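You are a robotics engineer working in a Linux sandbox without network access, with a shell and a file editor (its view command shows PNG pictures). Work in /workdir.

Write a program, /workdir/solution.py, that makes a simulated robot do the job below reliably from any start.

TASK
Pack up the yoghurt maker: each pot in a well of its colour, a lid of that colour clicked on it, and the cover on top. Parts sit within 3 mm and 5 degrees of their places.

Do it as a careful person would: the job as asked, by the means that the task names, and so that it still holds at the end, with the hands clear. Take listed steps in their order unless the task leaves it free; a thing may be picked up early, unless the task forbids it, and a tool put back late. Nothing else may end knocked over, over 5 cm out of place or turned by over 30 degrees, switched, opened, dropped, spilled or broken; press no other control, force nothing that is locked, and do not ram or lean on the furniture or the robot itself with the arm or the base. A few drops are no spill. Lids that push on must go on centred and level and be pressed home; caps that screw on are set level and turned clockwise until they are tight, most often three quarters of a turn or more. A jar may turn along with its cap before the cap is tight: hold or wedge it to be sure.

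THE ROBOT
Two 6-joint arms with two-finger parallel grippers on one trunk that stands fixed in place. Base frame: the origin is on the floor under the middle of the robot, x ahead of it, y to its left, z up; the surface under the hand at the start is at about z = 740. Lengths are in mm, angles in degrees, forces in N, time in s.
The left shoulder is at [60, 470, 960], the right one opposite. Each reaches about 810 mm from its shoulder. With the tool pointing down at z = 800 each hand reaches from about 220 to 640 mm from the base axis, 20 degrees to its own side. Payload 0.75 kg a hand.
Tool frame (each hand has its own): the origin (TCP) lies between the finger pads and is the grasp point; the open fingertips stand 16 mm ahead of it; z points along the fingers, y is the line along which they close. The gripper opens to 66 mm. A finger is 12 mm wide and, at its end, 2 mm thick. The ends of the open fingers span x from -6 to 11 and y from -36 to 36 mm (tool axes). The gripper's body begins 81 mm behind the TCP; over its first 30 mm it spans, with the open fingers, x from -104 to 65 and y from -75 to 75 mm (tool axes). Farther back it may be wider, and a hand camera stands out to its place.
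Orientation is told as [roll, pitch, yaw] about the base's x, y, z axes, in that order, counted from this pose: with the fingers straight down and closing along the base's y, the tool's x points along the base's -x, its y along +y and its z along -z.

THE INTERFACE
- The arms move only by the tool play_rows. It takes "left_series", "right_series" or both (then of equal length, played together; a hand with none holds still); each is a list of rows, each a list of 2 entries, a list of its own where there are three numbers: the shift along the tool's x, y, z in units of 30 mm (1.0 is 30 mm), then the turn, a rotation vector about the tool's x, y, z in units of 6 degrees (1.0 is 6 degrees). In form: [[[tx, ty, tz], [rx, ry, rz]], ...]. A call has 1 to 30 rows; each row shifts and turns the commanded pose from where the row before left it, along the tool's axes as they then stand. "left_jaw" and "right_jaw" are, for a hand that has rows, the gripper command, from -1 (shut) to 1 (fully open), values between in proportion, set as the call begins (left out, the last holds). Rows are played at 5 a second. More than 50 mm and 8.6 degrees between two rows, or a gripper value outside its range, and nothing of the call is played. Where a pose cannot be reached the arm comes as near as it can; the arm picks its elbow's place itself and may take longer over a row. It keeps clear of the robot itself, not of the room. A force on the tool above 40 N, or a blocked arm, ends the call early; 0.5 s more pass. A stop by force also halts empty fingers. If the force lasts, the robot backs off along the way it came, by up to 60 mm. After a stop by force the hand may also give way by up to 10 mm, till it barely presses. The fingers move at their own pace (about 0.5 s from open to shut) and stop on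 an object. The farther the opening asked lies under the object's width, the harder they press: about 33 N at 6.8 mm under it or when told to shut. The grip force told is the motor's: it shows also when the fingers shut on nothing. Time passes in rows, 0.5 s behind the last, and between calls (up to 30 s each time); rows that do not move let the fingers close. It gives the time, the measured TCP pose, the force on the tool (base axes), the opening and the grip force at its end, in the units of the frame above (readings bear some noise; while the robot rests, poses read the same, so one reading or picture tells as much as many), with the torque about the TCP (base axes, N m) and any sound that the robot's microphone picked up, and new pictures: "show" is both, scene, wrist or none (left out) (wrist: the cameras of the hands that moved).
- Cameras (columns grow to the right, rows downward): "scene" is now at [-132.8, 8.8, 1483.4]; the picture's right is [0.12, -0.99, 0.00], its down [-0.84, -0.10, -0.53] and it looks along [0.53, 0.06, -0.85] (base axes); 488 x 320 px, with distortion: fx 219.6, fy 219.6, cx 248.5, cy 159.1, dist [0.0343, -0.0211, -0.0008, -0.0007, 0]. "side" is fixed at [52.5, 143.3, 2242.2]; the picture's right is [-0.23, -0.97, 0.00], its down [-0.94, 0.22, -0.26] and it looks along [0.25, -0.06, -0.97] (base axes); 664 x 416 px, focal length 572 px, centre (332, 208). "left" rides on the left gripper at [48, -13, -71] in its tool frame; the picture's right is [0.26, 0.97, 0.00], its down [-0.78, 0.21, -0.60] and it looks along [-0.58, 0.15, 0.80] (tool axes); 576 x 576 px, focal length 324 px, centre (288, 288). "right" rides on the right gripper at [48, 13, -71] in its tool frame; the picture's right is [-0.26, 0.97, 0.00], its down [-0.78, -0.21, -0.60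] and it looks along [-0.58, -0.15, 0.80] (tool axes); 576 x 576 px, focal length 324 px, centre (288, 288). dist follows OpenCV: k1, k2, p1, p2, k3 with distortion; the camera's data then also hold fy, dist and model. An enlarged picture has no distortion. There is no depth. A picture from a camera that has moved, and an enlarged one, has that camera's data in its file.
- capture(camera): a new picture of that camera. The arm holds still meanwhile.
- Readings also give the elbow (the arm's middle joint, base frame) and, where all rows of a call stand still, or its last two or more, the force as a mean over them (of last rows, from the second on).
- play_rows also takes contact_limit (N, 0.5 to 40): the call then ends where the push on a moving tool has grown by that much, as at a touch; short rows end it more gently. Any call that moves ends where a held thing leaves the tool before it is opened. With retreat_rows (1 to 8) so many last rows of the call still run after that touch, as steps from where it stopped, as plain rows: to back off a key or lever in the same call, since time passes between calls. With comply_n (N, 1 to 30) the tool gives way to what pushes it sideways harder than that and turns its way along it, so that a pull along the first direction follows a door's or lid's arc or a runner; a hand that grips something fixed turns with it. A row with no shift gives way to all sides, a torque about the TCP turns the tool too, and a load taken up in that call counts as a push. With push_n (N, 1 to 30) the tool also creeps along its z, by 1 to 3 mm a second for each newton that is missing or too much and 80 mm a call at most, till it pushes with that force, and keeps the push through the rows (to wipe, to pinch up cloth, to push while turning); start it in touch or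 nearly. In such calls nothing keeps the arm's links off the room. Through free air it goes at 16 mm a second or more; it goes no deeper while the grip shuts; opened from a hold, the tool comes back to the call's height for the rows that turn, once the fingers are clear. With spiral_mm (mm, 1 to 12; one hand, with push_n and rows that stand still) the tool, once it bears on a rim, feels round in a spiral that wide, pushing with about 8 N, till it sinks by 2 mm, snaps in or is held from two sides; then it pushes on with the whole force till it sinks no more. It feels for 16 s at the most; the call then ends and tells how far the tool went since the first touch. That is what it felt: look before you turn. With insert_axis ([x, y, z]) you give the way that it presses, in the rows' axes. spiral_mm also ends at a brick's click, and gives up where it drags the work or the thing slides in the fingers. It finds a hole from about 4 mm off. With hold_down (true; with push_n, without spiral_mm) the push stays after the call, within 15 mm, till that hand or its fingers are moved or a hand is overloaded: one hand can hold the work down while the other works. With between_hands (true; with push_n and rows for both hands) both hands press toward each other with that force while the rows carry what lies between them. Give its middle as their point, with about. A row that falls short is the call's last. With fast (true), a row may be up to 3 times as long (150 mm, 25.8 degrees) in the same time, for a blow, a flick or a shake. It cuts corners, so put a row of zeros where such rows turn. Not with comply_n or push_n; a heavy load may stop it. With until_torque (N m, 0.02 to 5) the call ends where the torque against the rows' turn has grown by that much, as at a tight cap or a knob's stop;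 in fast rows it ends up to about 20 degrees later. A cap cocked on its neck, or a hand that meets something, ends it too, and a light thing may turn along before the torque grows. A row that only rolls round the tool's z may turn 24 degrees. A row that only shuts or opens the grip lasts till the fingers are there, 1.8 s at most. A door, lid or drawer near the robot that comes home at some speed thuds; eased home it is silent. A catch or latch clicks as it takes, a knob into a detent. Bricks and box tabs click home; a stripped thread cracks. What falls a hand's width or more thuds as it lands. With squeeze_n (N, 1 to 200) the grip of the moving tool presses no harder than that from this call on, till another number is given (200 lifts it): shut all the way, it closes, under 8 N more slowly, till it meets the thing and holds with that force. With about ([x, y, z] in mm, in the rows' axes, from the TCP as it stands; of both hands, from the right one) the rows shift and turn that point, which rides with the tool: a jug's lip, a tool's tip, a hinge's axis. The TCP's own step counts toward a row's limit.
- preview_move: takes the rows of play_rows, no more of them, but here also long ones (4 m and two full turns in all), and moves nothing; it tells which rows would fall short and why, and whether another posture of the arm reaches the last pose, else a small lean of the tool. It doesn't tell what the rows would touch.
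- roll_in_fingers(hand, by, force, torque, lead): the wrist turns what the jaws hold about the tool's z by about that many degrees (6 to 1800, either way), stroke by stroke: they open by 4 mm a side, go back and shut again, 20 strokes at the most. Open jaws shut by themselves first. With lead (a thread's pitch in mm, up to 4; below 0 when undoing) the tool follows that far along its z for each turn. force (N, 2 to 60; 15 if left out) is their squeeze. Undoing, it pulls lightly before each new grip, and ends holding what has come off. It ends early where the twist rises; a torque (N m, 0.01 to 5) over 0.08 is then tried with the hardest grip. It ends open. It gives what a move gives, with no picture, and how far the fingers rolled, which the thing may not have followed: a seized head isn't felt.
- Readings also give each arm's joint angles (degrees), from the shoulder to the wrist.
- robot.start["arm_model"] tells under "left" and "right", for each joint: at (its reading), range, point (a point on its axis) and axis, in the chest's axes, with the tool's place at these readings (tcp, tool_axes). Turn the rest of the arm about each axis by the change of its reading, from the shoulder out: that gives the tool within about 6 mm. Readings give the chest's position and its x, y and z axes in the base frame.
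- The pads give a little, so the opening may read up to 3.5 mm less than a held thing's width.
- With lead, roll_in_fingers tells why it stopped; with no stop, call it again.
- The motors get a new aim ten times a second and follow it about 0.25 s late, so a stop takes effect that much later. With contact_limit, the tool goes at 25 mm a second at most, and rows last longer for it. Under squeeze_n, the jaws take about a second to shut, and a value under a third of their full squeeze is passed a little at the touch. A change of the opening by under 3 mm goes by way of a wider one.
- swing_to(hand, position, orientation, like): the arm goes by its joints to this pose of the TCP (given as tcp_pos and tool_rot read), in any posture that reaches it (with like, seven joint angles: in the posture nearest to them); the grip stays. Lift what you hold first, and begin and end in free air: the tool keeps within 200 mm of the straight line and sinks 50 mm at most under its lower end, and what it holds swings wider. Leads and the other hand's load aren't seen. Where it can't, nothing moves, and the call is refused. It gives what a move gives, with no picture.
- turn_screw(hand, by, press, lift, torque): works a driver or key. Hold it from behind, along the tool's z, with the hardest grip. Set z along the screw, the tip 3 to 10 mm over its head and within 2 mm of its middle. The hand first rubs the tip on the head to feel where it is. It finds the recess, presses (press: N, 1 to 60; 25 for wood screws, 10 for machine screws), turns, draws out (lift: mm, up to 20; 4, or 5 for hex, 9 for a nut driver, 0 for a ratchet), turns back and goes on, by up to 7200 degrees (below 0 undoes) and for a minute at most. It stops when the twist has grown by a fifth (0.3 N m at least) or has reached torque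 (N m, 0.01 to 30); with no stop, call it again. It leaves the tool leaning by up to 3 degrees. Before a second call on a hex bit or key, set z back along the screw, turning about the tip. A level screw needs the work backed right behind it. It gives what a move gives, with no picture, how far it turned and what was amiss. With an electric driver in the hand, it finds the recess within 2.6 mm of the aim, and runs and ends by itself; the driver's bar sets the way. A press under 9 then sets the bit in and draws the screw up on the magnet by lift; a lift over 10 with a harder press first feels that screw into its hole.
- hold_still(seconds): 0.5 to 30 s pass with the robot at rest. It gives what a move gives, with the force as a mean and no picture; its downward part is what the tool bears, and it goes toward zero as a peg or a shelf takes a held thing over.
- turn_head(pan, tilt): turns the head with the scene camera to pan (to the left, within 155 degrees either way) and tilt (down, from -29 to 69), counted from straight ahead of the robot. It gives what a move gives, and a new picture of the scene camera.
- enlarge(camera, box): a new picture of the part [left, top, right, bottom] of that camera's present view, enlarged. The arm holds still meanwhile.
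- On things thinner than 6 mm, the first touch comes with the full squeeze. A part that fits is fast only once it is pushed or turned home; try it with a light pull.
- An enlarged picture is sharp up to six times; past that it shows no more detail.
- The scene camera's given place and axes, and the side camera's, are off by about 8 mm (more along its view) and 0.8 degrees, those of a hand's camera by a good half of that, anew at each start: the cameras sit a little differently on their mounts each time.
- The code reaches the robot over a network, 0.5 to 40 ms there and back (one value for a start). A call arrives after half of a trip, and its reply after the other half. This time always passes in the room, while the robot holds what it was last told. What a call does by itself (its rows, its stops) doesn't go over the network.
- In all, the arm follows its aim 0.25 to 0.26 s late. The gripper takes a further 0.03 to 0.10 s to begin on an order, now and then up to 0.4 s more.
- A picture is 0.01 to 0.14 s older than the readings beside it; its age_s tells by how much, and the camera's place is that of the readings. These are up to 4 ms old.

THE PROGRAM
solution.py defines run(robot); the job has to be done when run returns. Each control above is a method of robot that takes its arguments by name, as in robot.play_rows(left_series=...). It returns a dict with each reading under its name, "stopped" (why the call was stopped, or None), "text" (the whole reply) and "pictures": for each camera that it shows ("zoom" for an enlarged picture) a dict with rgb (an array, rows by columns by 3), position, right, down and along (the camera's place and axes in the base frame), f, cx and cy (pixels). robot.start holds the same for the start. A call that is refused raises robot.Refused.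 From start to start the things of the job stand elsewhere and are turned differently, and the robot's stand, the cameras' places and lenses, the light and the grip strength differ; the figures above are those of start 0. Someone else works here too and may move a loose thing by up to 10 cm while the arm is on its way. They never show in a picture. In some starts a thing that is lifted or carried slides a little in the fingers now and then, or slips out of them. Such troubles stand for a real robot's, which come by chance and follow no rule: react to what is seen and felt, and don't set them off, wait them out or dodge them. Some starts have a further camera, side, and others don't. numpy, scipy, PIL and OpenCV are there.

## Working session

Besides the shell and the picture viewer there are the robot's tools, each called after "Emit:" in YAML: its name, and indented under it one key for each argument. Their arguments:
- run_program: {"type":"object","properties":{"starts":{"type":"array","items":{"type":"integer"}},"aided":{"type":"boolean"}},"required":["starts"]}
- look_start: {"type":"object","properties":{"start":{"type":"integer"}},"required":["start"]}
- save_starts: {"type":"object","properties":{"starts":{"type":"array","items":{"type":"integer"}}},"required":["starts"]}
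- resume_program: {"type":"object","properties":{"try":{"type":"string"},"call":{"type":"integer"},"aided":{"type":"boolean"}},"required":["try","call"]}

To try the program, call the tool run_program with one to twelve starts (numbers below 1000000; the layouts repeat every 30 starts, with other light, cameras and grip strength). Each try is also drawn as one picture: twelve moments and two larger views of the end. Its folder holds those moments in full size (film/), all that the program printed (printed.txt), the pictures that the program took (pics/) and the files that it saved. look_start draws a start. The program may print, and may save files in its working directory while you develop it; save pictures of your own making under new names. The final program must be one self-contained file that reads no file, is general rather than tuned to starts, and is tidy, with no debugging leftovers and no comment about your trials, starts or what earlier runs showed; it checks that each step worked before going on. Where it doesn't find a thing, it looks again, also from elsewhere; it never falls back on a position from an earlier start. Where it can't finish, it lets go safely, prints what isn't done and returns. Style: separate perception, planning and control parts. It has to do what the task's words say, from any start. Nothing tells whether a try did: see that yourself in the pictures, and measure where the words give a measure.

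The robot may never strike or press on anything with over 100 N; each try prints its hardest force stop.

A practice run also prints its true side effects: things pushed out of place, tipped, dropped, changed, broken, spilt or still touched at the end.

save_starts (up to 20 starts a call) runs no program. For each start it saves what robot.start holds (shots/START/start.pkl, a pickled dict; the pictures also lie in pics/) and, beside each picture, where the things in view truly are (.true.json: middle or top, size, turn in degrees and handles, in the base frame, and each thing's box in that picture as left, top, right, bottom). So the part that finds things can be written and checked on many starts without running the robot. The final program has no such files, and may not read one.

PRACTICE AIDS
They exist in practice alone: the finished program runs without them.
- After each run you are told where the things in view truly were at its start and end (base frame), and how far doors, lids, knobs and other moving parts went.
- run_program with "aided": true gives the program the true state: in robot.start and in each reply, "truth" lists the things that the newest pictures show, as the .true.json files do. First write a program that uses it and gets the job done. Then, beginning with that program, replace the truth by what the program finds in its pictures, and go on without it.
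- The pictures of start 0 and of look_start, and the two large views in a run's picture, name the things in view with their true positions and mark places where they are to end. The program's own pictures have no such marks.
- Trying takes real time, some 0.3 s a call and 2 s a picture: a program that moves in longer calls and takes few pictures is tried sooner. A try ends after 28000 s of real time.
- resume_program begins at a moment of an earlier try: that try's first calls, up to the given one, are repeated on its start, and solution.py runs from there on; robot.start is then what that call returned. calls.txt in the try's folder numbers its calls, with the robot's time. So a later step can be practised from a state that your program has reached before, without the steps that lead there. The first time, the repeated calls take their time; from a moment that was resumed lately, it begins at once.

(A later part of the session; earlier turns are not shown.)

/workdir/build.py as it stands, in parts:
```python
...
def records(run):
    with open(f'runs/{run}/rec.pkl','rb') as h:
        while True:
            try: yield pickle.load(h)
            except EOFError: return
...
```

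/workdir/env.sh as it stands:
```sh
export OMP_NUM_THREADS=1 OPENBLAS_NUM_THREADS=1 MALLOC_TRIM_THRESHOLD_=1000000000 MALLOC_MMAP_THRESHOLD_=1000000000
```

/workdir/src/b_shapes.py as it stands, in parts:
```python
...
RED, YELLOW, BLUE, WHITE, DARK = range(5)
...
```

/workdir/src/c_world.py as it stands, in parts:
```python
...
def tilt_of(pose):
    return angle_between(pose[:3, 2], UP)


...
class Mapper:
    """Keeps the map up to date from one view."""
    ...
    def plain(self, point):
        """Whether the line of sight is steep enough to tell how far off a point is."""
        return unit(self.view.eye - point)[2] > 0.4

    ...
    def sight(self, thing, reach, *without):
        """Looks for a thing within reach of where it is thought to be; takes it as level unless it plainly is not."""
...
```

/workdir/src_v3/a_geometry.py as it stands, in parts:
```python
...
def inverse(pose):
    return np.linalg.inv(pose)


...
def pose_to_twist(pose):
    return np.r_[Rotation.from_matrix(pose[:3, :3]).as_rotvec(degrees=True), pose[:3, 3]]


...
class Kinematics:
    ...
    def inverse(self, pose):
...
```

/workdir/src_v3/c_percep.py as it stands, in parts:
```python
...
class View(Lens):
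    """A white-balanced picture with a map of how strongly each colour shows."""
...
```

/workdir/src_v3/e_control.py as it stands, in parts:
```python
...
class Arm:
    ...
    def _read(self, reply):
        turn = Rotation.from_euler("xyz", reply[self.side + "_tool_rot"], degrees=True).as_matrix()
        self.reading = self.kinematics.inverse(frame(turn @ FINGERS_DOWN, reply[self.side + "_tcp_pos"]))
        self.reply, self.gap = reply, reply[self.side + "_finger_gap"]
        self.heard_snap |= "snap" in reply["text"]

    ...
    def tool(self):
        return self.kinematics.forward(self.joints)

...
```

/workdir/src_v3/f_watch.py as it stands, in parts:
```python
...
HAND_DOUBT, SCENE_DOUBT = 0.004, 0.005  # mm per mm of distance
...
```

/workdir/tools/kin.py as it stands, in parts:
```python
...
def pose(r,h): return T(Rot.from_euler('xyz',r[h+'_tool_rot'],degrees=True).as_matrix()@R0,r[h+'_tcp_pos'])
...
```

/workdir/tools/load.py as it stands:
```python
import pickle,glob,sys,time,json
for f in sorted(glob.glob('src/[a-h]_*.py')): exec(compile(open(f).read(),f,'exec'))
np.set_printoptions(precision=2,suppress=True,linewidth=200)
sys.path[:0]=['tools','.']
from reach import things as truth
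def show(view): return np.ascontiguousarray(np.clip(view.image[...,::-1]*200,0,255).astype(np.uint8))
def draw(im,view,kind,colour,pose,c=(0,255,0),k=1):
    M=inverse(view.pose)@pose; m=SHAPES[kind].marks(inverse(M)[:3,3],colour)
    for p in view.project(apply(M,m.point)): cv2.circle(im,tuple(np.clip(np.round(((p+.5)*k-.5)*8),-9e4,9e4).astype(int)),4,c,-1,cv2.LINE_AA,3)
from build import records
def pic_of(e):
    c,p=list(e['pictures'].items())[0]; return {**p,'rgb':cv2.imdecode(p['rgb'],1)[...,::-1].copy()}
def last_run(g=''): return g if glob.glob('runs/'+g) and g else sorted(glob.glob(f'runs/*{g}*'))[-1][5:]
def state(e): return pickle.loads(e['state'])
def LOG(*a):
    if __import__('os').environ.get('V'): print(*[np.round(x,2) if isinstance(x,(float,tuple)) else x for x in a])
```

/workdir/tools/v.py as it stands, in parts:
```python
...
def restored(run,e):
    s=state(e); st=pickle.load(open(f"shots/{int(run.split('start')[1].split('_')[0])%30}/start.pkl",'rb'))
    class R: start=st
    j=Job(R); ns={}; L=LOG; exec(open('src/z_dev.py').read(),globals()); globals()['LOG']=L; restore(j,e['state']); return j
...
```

```bash
cd /workdir && cat src/g_handle.py src/h_job.py src/i_run.txt src/z_dev.py full.py S L
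```

```text
# ======================================================================================
# Control: taking parts and setting them down
# ======================================================================================

CLICK_FORCES = (14, 22)
PUSHING_FORCE, PUSHING_GAP = 24, 20.0
SEATING_TRIES = 3
# The cover's way in: its lean toward one corner, that corner's distance inside the rim's, and its height.
COVER_STEPS = ((2.8, 6, 13), (2.8, 6, 3), (2.8, -4, 1), (1.4, -4, 1), (0, -3, 1), (0, 0, -1))


class Handler:
    """The skills of the hands. Each checks its outcome and raises Setback if that is wrong."""

    def __init__(self, world, planner, watcher):
        self.world, self.planner, self.watcher = world, planner, watcher

    def take(self, arm, thing, grip):
        """Picks a thing up, unless a closer look calls for another plan; tells whether it did."""
        gap, rise = GRASP_GAP[thing.kind], CLEAR_OF[thing.kind]
        self.watcher.park(but=arm)
        arm.travel(flight(arm, self.planner.lookout(arm, withdrawn(thing.pose @ grip, rise))))
        for close in (False, True):
            planned = thing.pose
            if thing not in self.watcher.look(arm, thing) and (thing.lost or not close):
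                self.world.vacate(thing)
                raise Setback(f"the {thing} is not where it was")
            grip = regripped(thing, planned, grip)
            tool = thing.pose @ grip
            if (norm(thing.pose[:3, 3] - planned[:3, 3]) > 30 or angle_between(thing.pose[:3, 2], planned[:3, 2]) > 15
                    or self.planner.strain(arm, thing, thing.pose, grip[None], gap)[0] >= IMPOSSIBLE):
                return False
            if not close:
                arm.set_jaw(gap)
                arm.glide(withdrawn(tool, rise), CARRYING)
        arm.settle(withdrawn(tool, rise), 4)
        arm.glide(tool)
        arm.settle(tool, 4)
        arm.set_jaw(0)
        LOG("  gap", arm.gap, arm.miss(tool), thing.pose[:3, 3], tilt_of(thing.pose))
        if not arm.holds(thing):
            raise Setback(f"the fingers missed the {thing}")
        arm.load, arm.grip, thing.held = thing, inverse(squared(thing.kind, inverse(arm.tool) @ thing.pose)), True
        return True

    def approach(self, arm, goal, heights, seating=True):
        """Carries the load to above its place and lowers it by stages, looking in between.

        goal() tells where the load belongs by the latest look; that pose is given back.
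        """
        load, turned = arm.load, self.planner.setting_down(arm, goal())
        if turned is None:
            raise Setback(f"there is no way to set the {load} down there")
        arm.travel(self.planner.carriage(arm, shifted(turned @ arm.grip, heights[0] * UP)))
        for height in heights[1:]:
            self.watcher.look(arm, *[self.world.base] * seating)
            turned = nearest_turn(load.kind, goal(), load.pose)
            tool = shifted(turned @ arm.grip, height * UP)
            if seating and not arm.load_seen:
                raise Setback(f"the {load} is not where the hand took it")
            if seating and (self.world.base.lost or norm(arm.miss(tool)[:2]) > 35):
                raise Setback("the base is not where it was")
            arm.glide(tool)
        _n = CALLS()  # LOG
        arm.settle(tool)
        LOG("  settled", CALLS() - _n, arm.miss(tool))
        return turned

    def let_go(self, arm):
        """Opens the fingers, draws back and looks; tells whether it saw what was left."""
        thing, above = arm.load, withdrawn(arm.tool, CLEAR_OF[arm.load.kind])
        self.world.place(thing, arm.tool @ inverse(arm.grip), 3)
        arm.set_jaw(RELEASE_GAP[thing.kind])
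        arm.load, thing.held = None, False
        arm.glide(above)
        arm.set_jaw(OPEN_GAP)
        arm.glide(self.planner.lookout(arm, above), CARRYING)
        return thing in self.watcher.look(arm, thing)

    def put_down(self, arm, spot):
        goal = self.approach(arm, lambda: spot, (22, 8), seating=False)
        arm.glide(goal @ arm.grip, CREEPING, free=False)
        arm.press(4)
        self.let_go(arm)

    def set_aside(self, arm):
        """Puts the load on a free spot; failing that, lowers it where it is."""
        load = arm.load
        load.pose = arm.tool @ inverse(arm.grip)
        for rotation in (np.eye(3), load.pose[:3, :3] @ rot(2, -heading_of(load.pose[:3, 0]))):
            for spot in self.planner.spots(load, load.pose):
                goal = resting(load.kind, rotation @ spot[:3, :3], spot[:3, 3])
                if self.planner.setting_down(arm, goal) is not None:
                    return self.put_down(arm, goal)
        drop = (load.points[:, 2] - self.world.relief(load.points, 0, load)).min()
        arm.glide(shifted(arm.tool, -drop * UP), free=False)
        return self.let_go(arm)

    def pack(self, arm, well):
        """Seats the load in the base, trying again where it catches."""
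        thing = arm.load
        seat = {"pot": self.seat_pot, "lid": self.seat_lid, "cover": self.seat_cover}[thing.kind]
        if not any(seat(arm, well) for _ in range(SEATING_TRIES)):
            raise Setback(f"the {thing} does not go into its place")
        attitude = arm.tool[:3, :3]
        if thing.kind == "lid":
            arm.grip = inverse(nearest_turn("lid", self.world.mouth(well), thing.pose)) @ arm.tool
        thing.packed = thing.kind != "lid" or arm.heard_snap
        seen = self.let_go(arm) or thing.kind == "lid" or self.watcher.inspect(thing)
        if thing.kind == "lid" and not thing.packed:
            self.push_home(arm, thing, well, attitude)
        LOG("  left", pose_to_twist(inverse(self.world.seat(thing.kind, well)) @ thing.pose), seen and self.world.sits(thing, well))
        if not (seen and thing.packed and self.world.sits(thing, well)):
            thing.lose()
            raise Setback(f"the {thing} does not sit in its place")

    def seat_pot(self, arm, well):
        depth = RING_Z - WELL_FLOOR_Z
        tool = self.approach(arm, lambda: self.world.seat("pot", well), (depth + 34, depth + 14, depth + 5)) @ arm.grip
        arm.glide(shifted(tool, (depth - 10) * UP), CREEPING, free=False)
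        LOG("  enter", arm.miss(tool))
        if arm.miss(tool)[2] > depth - 5:
            arm.press(4)
        if arm.miss(tool)[2] > depth - 5:
            return False
        arm.glide(shifted(tool, -UP), 6, free=False)
        if arm.miss(tool)[2] > 3:
            arm.press(6)
        LOG("  floor", arm.miss(tool))
        return arm.miss(tool)[2] < 6

    def seat_lid(self, arm, well):
        tool = self.approach(arm, lambda: self.world.mouth(well), (40, 22, 14)) @ arm.grip
        arm.heard_snap = False
        arm.glide(shifted(tool, 2 * UP), CREEPING, free=False)
        LOG("  enter", arm.miss(tool))
        for force in CLICK_FORCES:
            if arm.miss(tool)[2] > 7:
                arm.press(4)
            if arm.miss(tool)[2] > 7:
                return False
            try:
                arm.press(force)
            except Setback:
                if not arm.heard_snap:
                    raise
            LOG("  pressed", force, arm.miss(tool), arm.heard_snap)
            if arm.heard_snap:
                return True
        return arm.miss(tool)[2] < 4

    def push_home(self, arm, lid, well, attitude):
        """Presses with the fingertips on the middle of a lid that did not click in the grip."""
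        seat = self.world.mouth(well)
        tip = min(np.array(finger_section(0, 0)) * [1, 0, 1], key=lambda corner: (attitude @ corner)[2])
        tool = frame(attitude, top_of("lid", seat) - attitude @ tip)
        arm.set_jaw(PUSHING_GAP)
        arm.glide(shifted(tool, 14 * UP))
        arm.settle(shifted(tool, 14 * UP), 4)
        arm.glide(tool, CREEPING, free=False)
        arm.press(PUSHING_FORCE)
        LOG("  pushed", arm.miss(tool), arm.heard_snap)
        if arm.heard_snap or arm.miss(tool)[2] < 2.5:
            self.world.place(lid, seat, 1)
            lid.packed = True
        arm.glide(shifted(tool, 25 * UP))
        arm.set_jaw(OPEN_GAP)

    def seat_cover(self, arm, _):
        """Dips one corner inside the rim, slides it into the rim's corner, and lets the cover down level."""
        goal = self.approach(arm, lambda: self.world.seat("cover"), (70, 40, 20))
        corner = COVER_SIZE * [0.5, 0.5, 0]
        for lean, inside, height in COVER_STEPS:
            pose = swung(goal @ frame(position=[-inside, -inside, height]), rot(0, -lean) @ rot(1, lean), corner)
            arm.glide(pose @ arm.grip, CREEPING, free=inside > 0)
            if inside > 0:
                arm.settle(pose @ arm.grip, 3)
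        arm.press(6)
        LOG("  cover", pose_to_twist(inverse(goal) @ arm.tool @ inverse(arm.grip)))
        return arm.miss(goal @ arm.grip)[2] < 2.5

    def take_stock(self, arm):
        """After a setback: notes a load that is gone, and takes an empty hand out of the way."""
        load = arm.load
        arm.unflip()
        if load and arm.gap > 4:
            return
        if load:
            place = (arm.tool @ inverse(arm.grip))[:3, 3]
            load.pose = frame(position=[*place[:2], self.world.relief(place, 0, load)])
            load.lose()
            arm.load = None
        if arm.gap < 4:
            arm.travel(flight(arm, shifted(arm.tool, 30 * UP)))
        arm.set_jaw(OPEN_GAP)
        if arm.tool[2, 3] < SAFE_Z:
            arm.glide(withdrawn(arm.tool, 45))


# ======================================================================================
# The job
# ======================================================================================

MOST_STEPS, MOST_SETBACKS_IN_A_ROW = 70, 8


class Job:
    """Pots first, then lids, then the cover; after a setback it takes stock and goes on."""

    def __init__(self, robot):
        self.arms = [Arm(robot, side) for side in ("left", "right")]
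        self.world = World()
        self.planner = Planner(self.world, self.arms)
        self.watcher = Watcher(robot, self.world, self.planner, self.arms)
        self.handler = Handler(self.world, self.planner, self.watcher)
        self.upset = False
        self.not_found = 0

    def tidy(self):
        """Leaves both hands empty and free to move."""
        for arm in self.arms:
            if self.upset:
                self.handler.take_stock(arm)
            if arm.load:
                self.handler.set_aside(arm)
        self.upset = False

    def step(self):
        """Does the next thing toward the goal."""
        world, watcher = self.world, self.watcher
        self.tidy()
        if watcher.scene_mount is None:
            watcher.begin()
            LOG(len(world.things), "things")
        if world.lacking > self.not_found:
            watcher.search()
        self.not_found = world.lacking
        if world.stage() == "cover":
            watcher.inspect(*(thing for thing in world.things if thing.clicked))
        move = self.planner.next_move()
        if move.cost >= IMPOSSIBLE:
            self.not_found = 0
            for thing in world.things:
                if thing.kind == world.stage() and not thing.packed:
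                    thing.lose()
            raise Setback(f"no {world.stage()} is in sight and in reach")
        LOG("MOVE", move.arm.side, str(move.thing), move.well, move.spot is not None and (move.spot[:3, 3], tilt_of(move.spot)), move.cost, np.degrees(np.arctan2(-move.grip[2, 0], -move.grip[2, 2])))
        if self.handler.take(move.arm, move.thing, move.grip):
            if move.spot is None:
                self.handler.pack(move.arm, move.well)
            else:
                self.handler.put_down(move.arm, move.spot)

    def attempt(self, action):
        """Tells whether an action went through."""
        try:
            action()
            return True
        except Exception as setback:
            print(f"Setback: {setback}.")
            LOG("SETBACK", setback if isinstance(setback, Setback) else _tb.format_exc())
            self.upset = True
            for arm in self.arms:
                self.planner.mishaps[arm].append(arm.tool)
            return False

    def progress(self):
        return sum(thing.packed for thing in self.world.things)

    def work(self):
        setbacks = best = 0
        for _ in range(MOST_STEPS):
            setbacks += not self.attempt(self.step)
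            if self.progress() > best:
                setbacks, best = 0, self.progress()
            if setbacks >= MOST_SETBACKS_IN_A_ROW or not self.undone():
                break
        for action in (self.tidy, self.watcher.park):
            any(self.attempt(action) for _ in range(3))
        LOG("END", self.undone())

    def undone(self):
        """What is still to do, in words."""
        if self.world.base is None:
            return ["everything, as the base was not found"]
        return [kind if well is None else f"{COLOURS[WELL_COLOURS[well]]} {kind}"
                for kind in SEAT_Z for well in self.world.open_wells(kind)]


def run(robot):
    job = Job(robot)
    job.work()
    undone = job.undone()
    print(f"Not done: {', '.join(undone)}." if undone else "The yoghurt maker is packed.")
import pickle as _pk, time as _time, base64 as _b64, traceback as _tb
np.set_printoptions(precision=2, suppress=True, linewidth=220)
_N = [0]; _LOGF = []; _REC = []
def CALLS(): return _N[0]
def LOG(*a):
    def f(x):
        if isinstance(x, (float, np.floating)): return '%.2f' % x
        if isinstance(x, tuple): return '(' + ' '.join(f(y) for y in x) + ')'
        return str(x)
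    with open('log.txt', 'a') as h: h.write('%3d ' % _N[0] + ' '.join(f(x) for x in a) + '\n')
class _Spy:
    def __init__(s, r): s._r = r; s.start = r.start; s.Refused = r.Refused
    def __getattr__(s, k):
        fn = getattr(s._r, k)
        def call(**kw):
            _N[0] += 1; r = fn(**kw)
            e = {a: b for a, b in r.items() if a != 'pictures'}; e['n'] = _N[0]; e['call'] = k; e['kw'] = kw; e['pictures'] = {}
            for c, p in r.get('pictures', {}).items():
                e['pictures'][c] = {**p, 'rgb': cv2.imencode('.jpg', p['rgb'][..., ::-1], [cv2.IMWRITE_JPEG_QUALITY, 97, cv2.IMWRITE_JPEG_SAMPLING_FACTOR, cv2.IMWRITE_JPEG_SAMPLING_FACTOR_444])[1]}
            if _JOB: e['state'] = dump(_JOB[0])
            with open('rec.pkl', 'ab') as h: _pk.dump(e, h)
            return r
        return call
_JOB = []
def dump(j):
    w = j.world
    return _pk.dumps(dict(base=w.base and vars(w.base), things=[vars(t) for t in w.things], boards=[(p, tuple(b)) for p, b in w.boards], table=w.table, scene=j.watcher.scene_mount,
        arms=[dict(command=a.command, way=a.way, offsets=a.offsets, mount=a.mount, grip=a.grip, load=None if a.load is None else w.things.index(a.load), reading=a.reading, gap=a.gap) for a in j.arms]))
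def restore(j, d):
    d = _pk.loads(d); w = j.world; T = lambda t: Thing(**{k: v for k, v in t.items() if k in Thing.__dataclass_fields__}); w.base = d['base'] and T(d['base']); w.things = [T(t) for t in d['things']]; w.boards = [(p, Box(*b)) for p, b in d['boards']]; w.table = d['table']; j.watcher.scene_mount = d['scene']
    for a, e in zip(j.arms, d['arms']):
        vars(a).update(e); a.load = None if e['load'] is None else w.things[e['load']]
def make_job(robot):
    robot = _Spy(robot)
    if RESUME:
        n, start, state = _pk.loads(_b64.b64decode(RESUME)); _N[0] = n; robot.start = start
        start.setdefault('text', '')
        for p in start['pictures'].values(): p['rgb'] = np.zeros((2, 2, 3))
    j = Job(robot); _JOB.append(j)
    if RESUME: restore(j, state)
    return j
def run(robot):
    global MOST_SETBACKS_IN_A_ROW
    MOST_SETBACKS_IN_A_ROW = 4
    j=make_job(robot)
    try: j.work()
    except Exception: LOG(_tb.format_exc()); print('CRASH')
#!/bin/bash
cd /workdir; python tools/s.py "$@"
#!/bin/bash
# L [glob]: the log of the newest run
cat $( (ls -d /workdir/runs/*${1}*; [ -n "$1" ] && ls -d /workdir/runs/${1} 2>/dev/null) | tail -1)/log.txt | cut -c1-${2:-200}
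```

```bash
cd /workdir && . ./env.sh; ./L 033_start140 230 | sed -n 1,60p
```

```text
 19 left cal 5 [ 0.24 -0.06  0.26 -3.62 -0.82  1.82] [0. 0. 0. 0. 0. 0.] [461.93 239.18 740.06]
 36 right cal 6 [ 0.3  -0.04  0.28 -3.61 -0.83  2.33] [ 0.03  0.36 -0.68  2.06 -2.98 -3.32] [461.61 238.9  739.85]
 36 13 things
 36 MOVE left yellow pot 0 False 1.05 15.00
 39   look 0.5s 3 yellow pot [-2.6 -1.   1.6]
 42   look 0.3s 1 yellow pot [-0.2  0.3 -0.1]
 45   gap 52.80 [-0.78  0.7  -3.22] [480.47  27.68 749.45] 0.05
 47   in hand [-0.26 -0.48  0.    0.57 -0.04  0.21] (0.91 0.98) 52.80
 47   look 0.3s 1 base [-1.  -0.2  0.4]
 49   in hand [-0.1  -0.02  0.    0.03 -0.1  -0.  ] (0.91 0.98) 52.80
 49   look 0.3s 1 base [ 0.1 -0.1  0.2]
 51   settled 1 [-0.06  0.06  1.03]
 52   enter [-0.22 -0.81 15.95]
 53   floor [ 0.84 -1.01  0.91]
 58   look 0.5s 5 yellow pot [-0.   0.6 -0.6]
 58   left [ 0.02  0.01 49.57  0.29  0.41  0.37] True
 58 MOVE right red pot None ([480.  30. 748.] 0.00) 12.53 52.50
 61   look 0.3s 2 red pot [-7.   2.3 -2.1]
 64   look 0.1s 1 red pot [-0.   0.   0.3]
 66   gap 52.90 [ 1.58  1.21 -0.03] [ 729.02 -141.36  738.77] 0.10
 68   in hand [-0.32  0.34  0.    1.73 -0.28  0.42] (0.79 0.85) 52.90
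 68   look 0.0s 0
 70   settled 1 [0.08 0.35 1.58]
 78   look 0.4s 3 red pot [-1.4 -0.7 -0.5]
 78 MOVE left red pot 1 False 1.00 15.00
 81   look 0.4s 2 red pot [0.1 0.5 1.6]
 84   look 0.2s 1 red pot [-0.3  0.   0.3]
 88   gap 52.80 [ 0.55  0.49 -1.5 ] [480.52  29.67 749.53] 0.05
 90   in hand [-0.26 -0.37  0.    1.04 -0.08  0.11] (0.91 0.97) 52.80
 90   look 0.3s 1 base [-0.   0.1  0.2]
 92   in hand [-0.1   0.   -0.   -0.01 -0.11 -0.  ] (0.91 0.98) 52.80
 92   look 0.2s 1 base [-0.1  0.3  0. ]
 96   settled 3 [ 0.78 -0.09  0.01]
 97   enter [-0.37  0.49 14.6 ]
 98   floor [ 1.22 -0.12  0.16]
103   look 0.5s 3 red pot [ 0.4 -0.1 -0.5]
103   left [ 0.06  0.08 54.47 -0.11  1.17 -0.34] True
103 MOVE left blue pot 3 False 5.87 40.00
105   look 0.4s 3 blue pot [-0.1  1.2  1.9]
108   look 0.2s 2 blue pot [0.  0.2 0.2]
112   gap 53.40 [ 0.59  1.38 -1.18] [ 469.16 -105.91  750.84] 0.08
114   in hand [-0.72 -0.85 -0.    1.12 -0.91  0.33] (0.78 0.72) 53.40
114     lids []
114   look 0.4s 0 UNSEEN base
116   in hand [-0.06  0.53 -0.    0.17 -0.07 -0.48] (0.80 0.72) 53.40
116     lids []
116   look 0.3s 0 LOST base UNSEEN base
116 SETBACK the base is not where it was
118   in hand [ 0.41 -0.95 -0.   -0.5   0.89  0.94] (0.74 0.88) 53.40
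118   look 0.0s 0 LOST base
119   settled 0 [ 0.17 -0.05  2.17]
127   look 0.5s 5 LOST base blue pot [ 0.8 -0.2 -1.5]
130   look 0.6s 3
130 MOVE left blue pot 3 False 1.00 15.00
132   look 0.4s 2 blue pot [ 0.5  0.1 -0.1]
135   look 0.2s 1 blue pot [-0.4  0.3  0.1]
138   gap 53.30 [ 0.3  -0.93  0.8 ] [473.02  28.46 749.33] 0.05
140   in hand [-0.24 -0.46 -0.    0.41 -0.06  0.45] (0.92 0.97) 53.30
140   look 9.7s 1 LOST blue pot base [-1.3 -0.3  0.6]
142   in hand [-0.07 -0.08 -0.    0.13 -0.07 -0.03] (0.91 0.96) 53.30
```

```bash
cd /workdir && . ./env.sh; cat tools/v2.py tools/look.py; python tools/v2.py 033_start140:112 033_start140:114 033_start140:116 2>&1 | tail -5
```

```text
"""v2.py run:n ...: pictures with the map before (magenta) and after (green)"""
exec(open('tools/v.py').read().split("if __name__")[0])
ims=[]
for a in sys.argv[1:]:
    g,n=a.split(':'); n=int(n); run=last_run(g); R={e['n']:e for e in records(run)}
    j,arm,v=scene(run,R,n); j0=restored(run,R[n]); im=show(v)
    for jj,c in ((j0,(255,0,255)),(j,(0,255,0))):
        for t in [jj.world.base,*jj.world.things]:
            if apply(inverse(v.pose),t.pose[:3,3])[2]>30 and not t.lost: draw(im,v,t.kind,t.colour,t.pose,c)
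    cv2.putText(im,a,(5,20),0,.7,(255,255,0),2); ims.append(im)
while len(ims)%3 and len(ims)>3: ims.append(ims[0]*0)
cv2.imwrite('views/a.png',np.vstack([np.hstack(ims[i:i+3]) for i in range(0,len(ims),3)]))
"""look.py run:n ...: redoes these looks with the present code, from the map as it was before (chain with +: keep the new map)"""
exec(open('tools/v.py').read().split("if __name__")[0])
def relook(run,R,n,j=None):
    e=R[n]; j0=restored(run,e); ja=restored(run,R.get(n+1,e)); side=list(e['pictures'])[0]; arm=j0.arms[side=='right']; arm._read(e)
    view=View(pic_of(e),arm.tool@arm.mount); w=(j or j0).world
    before={t:(t.pose,t.lost) for t in w.others()}
    near=min((t for t in w.things if not t.held),key=lambda t:norm(t.middle-arm.tool[:3,3]))
    wanted=[] if arm.load or norm(near.middle-arm.tool[:3,3])>150 else [near]
    t0=time.process_time(); seen=Mapper(w,view,HAND_DOUBT,arm.solids).update(*wanted)
    return (j or j0),ja,view,seen,before,time.process_time()-t0
if __name__=='__main__':
  ims=[]; j=None; cache={}
  for a in sys.argv[1:]:
    g,n=a.lstrip('+').split(':'); n=int(n); run=last_run(g); R=cache.get(run) or cache.setdefault(run,{e['n']:e for e in records(run)})
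    j,ja,v,seen,before,dt=relook(run,R,n,j if a[0]=='+' else None); im=show(v)
    print(a,'%.1fs'%dt,*[f"| {t} {'LOST' if t.lost else ''} {t.pose[:3,3].round()} tilt {tilt_of(t.pose):.0f}" for t in j.world.others() if t.lost or t not in before or before[t][1] or norm(before[t][0][:3,3]-t.pose[:3,3])>6])
    for t in j.world.others():
        if apply(inverse(v.pose),t.pose[:3,3])[2]>30 and not t.lost: draw(im,v,t.kind,t.colour,t.pose,(0,255,0) if t in seen else (255,0,255))
    cv2.putText(im,a,(5,20),0,.7,(255,255,0),2); ims.append(im)
  while len(ims)%3 and len(ims)>3: ims.append(ims[0]*0)
  cv2.imwrite('views/a.png',np.vstack([np.hstack(ims[i:i+3]) for i in range(0,len(ims),3)]))
  File "/workdir/tools/v2.py", line 6, in <module>
    j,arm,v=scene(run,R,n); j0=restored(run,R[n]); im=show(v)
            ~~~~~^^^^^^^^^
  File "<string>", line 8, in scene
IndexError: list index out of range
```

```bash
cd /workdir && . ./env.sh; python tools/v2.py 033_start140:114 033_start140:116 033_start140:140 2>&1 | tail -5; ./L 033_start140 230 | sed -n 60,80p
```

```text
142   in hand [-0.07 -0.08 -0.    0.13 -0.07 -0.03] (0.91 0.96) 53.30
142   look 0.4s 1 LOST blue pot base [-0.3  0.2  0.2]
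144   settled 1 [-0.59 -0.55  0.17]
145   enter [-0.2   0.42 15.75]
146   floor [ 0.85 -0.49  0.69]
151   look 15.9s 4 LOST blue pot blue pot [ 0.3  0.7 -0.7]
151   left [-0.01  0.05 43.39  0.04  0.46  0.16] True
153   look 0.7s 3
153 MOVE left blue pot None ([480.  30. 748.] 0.00) 8.65 47.50
155   look 0.5s 2 blue pot [-0.5 -0.1 -0.1] tilt 13
158   look 0.2s 2 blue pot [ 13.6 -18.9  -2.9]
158 MOVE left blue pot 2 False 8.72 40.00
160   look 0.3s 2 blue pot [ 0.4 -0.3 -0.4]
163   look 0.2s 2 blue pot [-0.2  0.4  0.3]
167   gap 53.20 [ 1.4  -1.04 -1.15] [643.36  35.92 741.94] 0.10
169   in hand [-0.13 -0.99  0.    0.8   0.26  1.02] (0.61 0.61) 53.20
169   look 0.2s 1 base [ 0.8  0.7 -0.6]
171   in hand [-0.45  0.62 -0.    2.49 -1.03 -1.29] (0.63 0.66) 53.20
171   look 0.2s 1 base [-0.3  0.2  0.1]
173   settled 1 [ 0.4  -0.11  0.85]
174   enter [ 1.86 -1.57 21.3 ]
```

View /workdir/views/a.png

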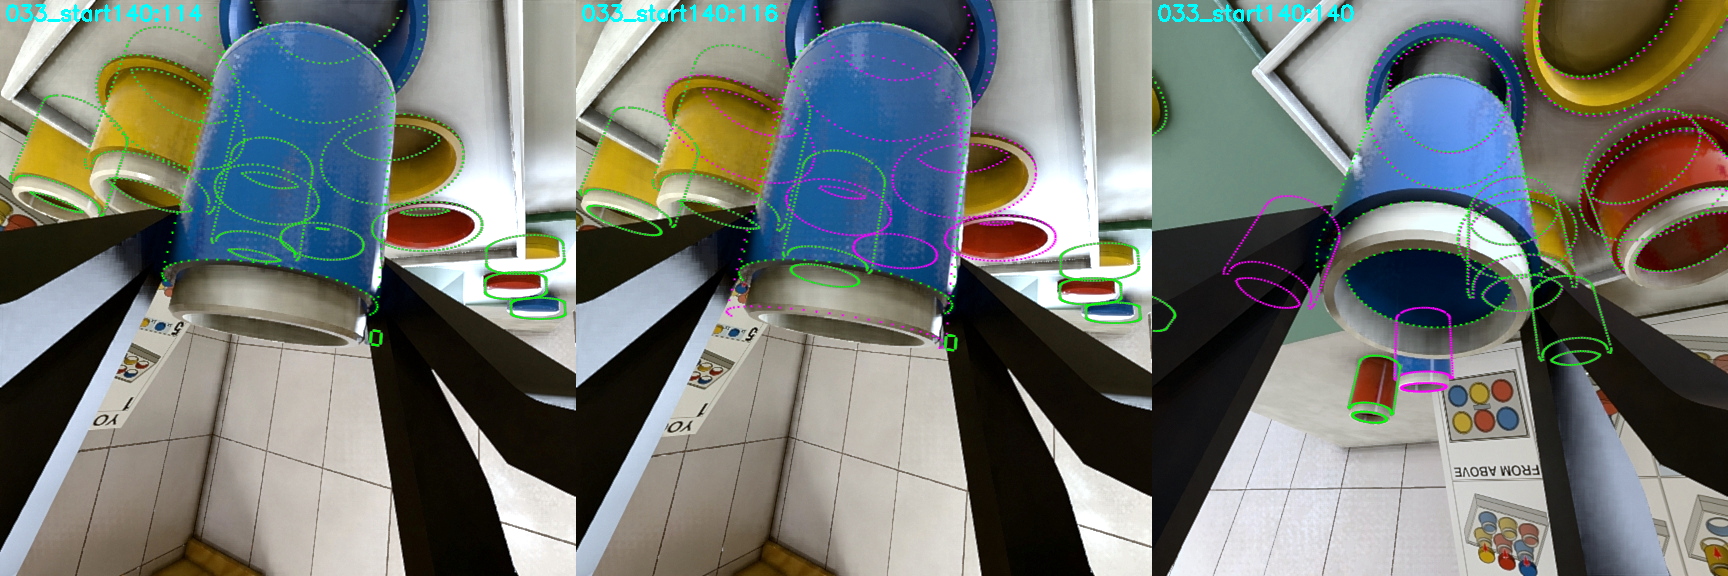

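```bash
cd /workdir && . ./env.sh; cat tools/v.py | head -40; cat > /tmp/q.py <<'EOF'
exec(open('tools/v.py').read().split("if __name__")[0])
run=last_run('033_start140'); R={e['n']:e for e in records(run)}
ims=[]
for n in (114,116):
    e=R[n]; j=restored(run,R[n+1]); j0=restored(run,e); arm=j.arms[0]; arm._read(e)
    view=View(pic_of(e),arm.tool@arm.mount); w=j.world; w.base.lost=False
    m=Mapper(w,view,HAND_DOUBT,arm.solids)
    for reach in (0,8,25):
        s=m.sight(w.base,reach); print(n,reach,s.shown,s.support,pose_to_twist(inverse(w.base.pose)@s.pose))
    im=show(view); draw(im,view,'base',None,s.pose,(0,255,0)); ims.append(im)
    ims.append(np.uint8(np.dstack([view.maps[2],view.maps[1],view.maps[0]])*255))
cv2.imwrite('views/a.png',np.hstack(ims[:3]))
EOF
python /tmp/q.py
```

```text
"""v.py glob n1 n2 ...: pictures of these calls with the map (state after) drawn in"""
exec(open('tools/load.py').read())
def restored(run,e):
    s=state(e); st=pickle.load(open(f"shots/{int(run.split('start')[1].split('_')[0])%30}/start.pkl",'rb'))
    class R: start=st
    j=Job(R); ns={}; L=LOG; exec(open('src/z_dev.py').read(),globals()); globals()['LOG']=L; restore(j,e['state']); return j
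def scene(run,R,n,after=1):
    j=restored(run,R[n+after] if n+after in R else R[n]); e=R[n]; c=list(e['pictures'])[0]
    arm=j.arms[(c if c!='zoom' else e['kw']['camera'])=='right']
    if e['call']=='play_rows': arm._read(e)
    return j,arm,View(pic_of(e),arm.tool@arm.mount)
if __name__=='__main__' and sys.argv[0].endswith('v.py'):
    run=last_run(sys.argv[1]); R={e['n']:e for e in records(run)}; ims=[]
    for n in map(int,sys.argv[2:]):
        j,arm,v=scene(run,R,n); im=show(v)
        for t in [j.world.base,*j.world.things]:
            if apply(inverse(v.pose),t.pose[:3,3])[2]>30: draw(im,v,t.kind,t.colour,t.pose,(0,0,255) if t.lost else (0,255,0))
        cv2.putText(im,str(n),(5,20),0,.7,(255,255,0),2); ims.append(im)
    while len(ims)%3 and len(ims)>3: ims.append(ims[0]*0)
    cv2.imwrite('views/a.png',np.vstack([np.hstack(ims[i:i+3]) for i in range(0,len(ims),3)]))
114 0 0.24085365853658536 0.3860759493670886 [ 0.11 -0.1  -0.28 -0.36 -0.51 -0.12]
114 8 0.24085365853658536 0.3860759493670886 [ 0.11 -0.09 -0.27 -0.36 -0.52 -0.12]
114 25 0.2515151515151515 0.25903614457831325 [ 0.05  0.05 -1.06  2.69  2.45 -0.43]
116 0 0.22435897435897437 0.4 [ 0.14 -0.1  -0.31 -0.16 -0.49  0.14]
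116 8 0.24561403508771928 0.2727272727272727 [ 0.06  0.07 -1.02  2.59  2.68 -0.3 ]
116 25 0.232 0.22758620689655173 [ 0.07  0.1  -0.52  2.34  3.29 -0.25]
```

View /workdir/views/a.png

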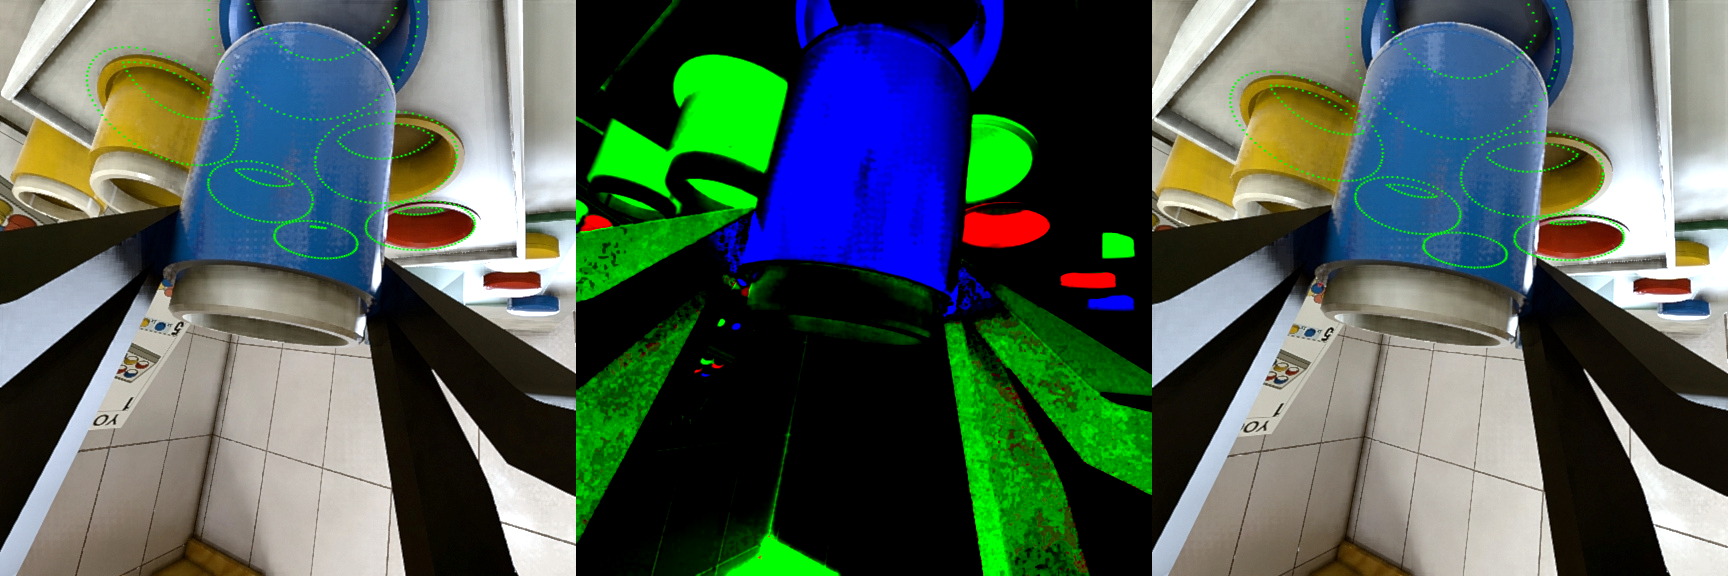

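```bash
cd /workdir && . ./env.sh; cat > /tmp/q.py <<'EOF'
exec(open('tools/v.py').read().split("if __name__")[0])
run=last_run('033_start140'); R={e['n']:e for e in records(run)}
ims=[]
for n in (140,):
    e=R[n]; j=restored(run,R[n+1]); j0=restored(run,e); arm=j.arms[0]; arm._read(e)
    view=View(pic_of(e),arm.tool@arm.mount); w=j.world
    t=[t for t in w.things if t.lost][0]; t.lost=False; print(t.pose[:3,3],tilt_of(t.pose),t.doubt)
    m=Mapper(w,view,HAND_DOUBT,arm.solids)
    for reach in (0,8,25):
        s=m.sight(t,reach); print(n,reach,s.shown,s.support,pose_to_twist(inverse(t.pose)@s.pose), m.plain(t.middle))
for n in range(100,160):
    j=restored(run,R[n]) if R[n-1]['pictures'] else None
    if j: print(n-1,[(t.pose[:3,3].round().tolist(),round(tilt_of(t.pose)),t.lost) for t in j.world.things if t.kind=='pot' and t.colour==BLUE])
EOF
python /tmp/q.py; ./L 033_start138 200 | awk '$1>=200 && $1<=230 || $1>=280 && $1<=330'
```

```text
[615.78  55.43 746.28] 12.859385588946063 1.49550990858518
140 0 0.7728571428571429 0.003498074070975708 [-1.05 -0.81 -0.   -1.3  -0.97  1.07] True
140 8 0.7728571428571429 0.003927386496663644 [-0.59 -0.13  0.   -0.72 -1.08  0.48] True
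140 25 0.775 0.006487917361034226 [-1.08 -0.9  -0.   -1.23 -1.    1.1 ] True
103 [([617.0, 53.0, 744.0], 13, False), ([469.0, -107.0, 749.0], 0, False)]
105 [([617.0, 53.0, 744.0], 13, False), ([469.0, -106.0, 751.0], 0, False)]
108 [([617.0, 53.0, 744.0], 13, False), ([469.0, -106.0, 751.0], 0, False)]
114 [([617.0, 53.0, 744.0], 13, False), ([432.0, 164.0, 814.0], 1, False)]
116 [([617.0, 53.0, 744.0], 13, False), ([431.0, 164.0, 805.0], 1, False)]
118 [([617.0, 53.0, 744.0], 13, False), ([470.0, 33.0, 771.0], 1, False)]
127 [([617.0, 54.0, 745.0], 12, False), ([473.0, 28.0, 749.0], 0, False)]
130 [([616.0, 55.0, 746.0], 13, False), ([473.0, 28.0, 749.0], 0, False)]
132 [([616.0, 55.0, 746.0], 13, False), ([473.0, 28.0, 749.0], 0, False)]
135 [([616.0, 55.0, 746.0], 13, False), ([473.0, 28.0, 749.0], 0, False)]
140 [([616.0, 55.0, 746.0], 13, True), ([431.0, 165.0, 818.0], 1, False)]
142 [([616.0, 55.0, 746.0], 13, True), ([430.0, 165.0, 804.0], 0, False)]
151 [([616.0, 55.0, 746.0], 13, True), ([431.0, 164.0, 762.0], 0, False)]
153 [([615.0, 54.0, 747.0], 13, False), ([431.0, 164.0, 762.0], 0, False)]
155 [([614.0, 54.0, 747.0], 13, False), ([431.0, 164.0, 762.0], 0, False)]
158 [([643.0, 36.0, 742.0], 0, False), ([431.0, 164.0, 762.0], 0, False)]
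200   look 0.4s 3 yellow pot [ 0.2 -0.1 -1. ]
200   left [-0.    0.07 50.15  0.34  0.66 -0.57] True
200 MOVE left red pot 5 False 8.05 40.00
202   look 0.2s 1 red pot [ 2.3 -0.7  2. ]
205   look 0.2s 1 red pot [-0.3  0.3  0.4]
209   gap 52.60 [-0.5  -0.01 -1.92] [631.57  21.72 749.84] 0.02
211   in hand [-0.14 -0.39 -0.    8.21  0.11 -0.66] (0.98 0.78) 52.60
211   look 0.2s 2 base [-0.5  0.  -0.3]
213   in hand [-0.01  0.12 -0.   -1.18 -0.14  0.13] (0.99 0.70) 52.60
213   look 0.1s 1 base [-0.3  0.7  0.6]
215   settled 1 [ 0.03 -0.68 -0.28]
216   enter [ 0.56 -3.34 23.17]
220   in hand [ 0.14 10.93  0.01 -8.89  0.26 -2.08] (0.98 0.78) 52.60
220   look 0.2s 2 base [ 0.1 -0.3 -0.3]
222   in hand [ 0.05  0.1   0.   -0.27  0.2  -0.1 ] (0.98 0.68) 52.60
222   look 0.2s 1 base [-0.  -0.1 -0.1]
223   settled 0 [0.06 0.63 1.75]
224   enter [ 0.3  -3.12 17.74]
225   floor [-0.13 -4.25  1.95]
230   look 0.4s 3 red pot [ 0.5  1.5 -3.3]
230   left [-0.05  0.01 -2.4   1.9  -0.27 -0.99] True
230 MOVE left yellow lid 0 False 2.29 7.00
280   look 0.1s 1 blue lid [-0.4  0.3 -0.4]
282   gap 55.90 [-1.02 -0.04 -0.09] [401.93 422.23 747.99] 0.03
284   in hand [ 0.14 -0.37  0.    0.09  0.02 -0.15] (0.80 0.85) 55.90
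284   look 0.2s 1 base [-0.4  0.2 -0.6]
286   in hand [ 0.14 -0.01  0.    0.04  0.03  0.  ] (0.80 0.90) 55.90
286   look 0.2s 1 base [-0.  -0.2  0.1]
287   settled 0 [ 0.46 -0.22 -0.24]
288   enter [ 4.67 -3.14  6.88]
290   pressed 14 [ 2.79 -2.04  2.16] False
292   pressed 22 [ 2.45 -2.04  1.85] False
297   look 0.3s 3 blue lid [ 2.4 -2.5  3.4] tilt 10
303   pushed [ 1.61 -0.03  6.31] False
305   left [-4.63  9.9  61.19  0.92  0.72  3.84] False
305 SETBACK the blue lid does not sit in its place
309   look 0.3s 3
309 MOVE left blue lid 2 False 2.81 -0.00
311   look 0.4s 3 blue lid [ 2.6 -1.  -1.2] tilt 12
311 MOVE left blue lid 2 False 2.80 7.00
313   look 0.4s 3 blue lid [-0.3  0.1  0.2] tilt 11
316   look 0.4s 3 blue lid [-0.2  0.1  0.3] tilt 11
320   gap 56.30 [ 0.99 -0.14 -0.26] [563.67 300.79 827.36] 10.93
322   in hand [ 0.02  0.23 -0.    0.01 -0.2  -0.3 ] (0.81 0.85) 56.30
322   look 0.2s 1 base [-0.1 -0.1 -0.2]
324   in hand [-0.03  0.04 -0.   -0.05 -0.01  0.05] (0.83 0.94) 56.30
324   look 0.2s 1 base [-0.3  0.3  0.1]
326   settled 1 [-0.17  0.02 -0.2 ]
327   enter [-1.29  0.62  0.82]
329   pressed 14 [-1.87  0.47 -0.3 ] True
```

```bash
cd /workdir && . ./env.sh; cat > /tmp/q.py <<'EOF'
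exec(open('tools/v.py').read().split("if __name__")[0])
run=last_run('033_start140'); R={e['n']:e for e in records(run)}
for n in range(37,105):
    j=restored(run,R[n]) if R[n-1]['pictures'] or n==37 else None
    if j: print(n-1,[(t.pose[:3,3].round().tolist(),round(tilt_of(t.pose)),t.lost) for t in j.world.things if t.kind=='pot' and t.colour==BLUE])
EOF
python /tmp/q.py; python tools/v2.py 033_start140:103 033_start140:153 033_start140:155 033_start140:158 033_start140:78 033_start140:81; grep -i "blue" runs/033_start140*/printed.txt | head; ls runs/033_start140*
```

```text
36 [([618.0, 55.0, 745.0], 13, False), ([474.0, -106.0, 748.0], 0, False)]
39 [([618.0, 55.0, 745.0], 13, False), ([474.0, -106.0, 748.0], 0, False)]
42 [([618.0, 55.0, 745.0], 13, False), ([474.0, -106.0, 748.0], 0, False)]
47 [([618.0, 55.0, 745.0], 13, False), ([474.0, -106.0, 748.0], 0, False)]
49 [([618.0, 55.0, 745.0], 13, False), ([474.0, -106.0, 748.0], 0, False)]
58 [([615.0, 55.0, 747.0], 13, False), ([474.0, -106.0, 748.0], 0, False)]
61 [([615.0, 55.0, 747.0], 13, False), ([474.0, -106.0, 748.0], 0, False)]
64 [([615.0, 55.0, 747.0], 13, False), ([474.0, -106.0, 748.0], 0, False)]
68 [([615.0, 55.0, 747.0], 13, False), ([474.0, -106.0, 748.0], 0, False)]
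78 [([617.0, 53.0, 744.0], 13, False), ([469.0, -107.0, 749.0], 0, False)]
81 [([617.0, 53.0, 744.0], 13, False), ([469.0, -107.0, 749.0], 0, False)]
84 [([617.0, 53.0, 744.0], 13, False), ([469.0, -107.0, 749.0], 0, False)]
90 [([617.0, 53.0, 744.0], 13, False), ([469.0, -107.0, 749.0], 0, False)]
92 [([617.0, 53.0, 744.0], 13, False), ([469.0, -107.0, 749.0], 0, False)]
103 [([617.0, 53.0, 744.0], 13, False), ([469.0, -107.0, 749.0], 0, False)]
calls.txt
film
film.png
log.txt
pics
printed.txt
rec.pkl
solution.py
```

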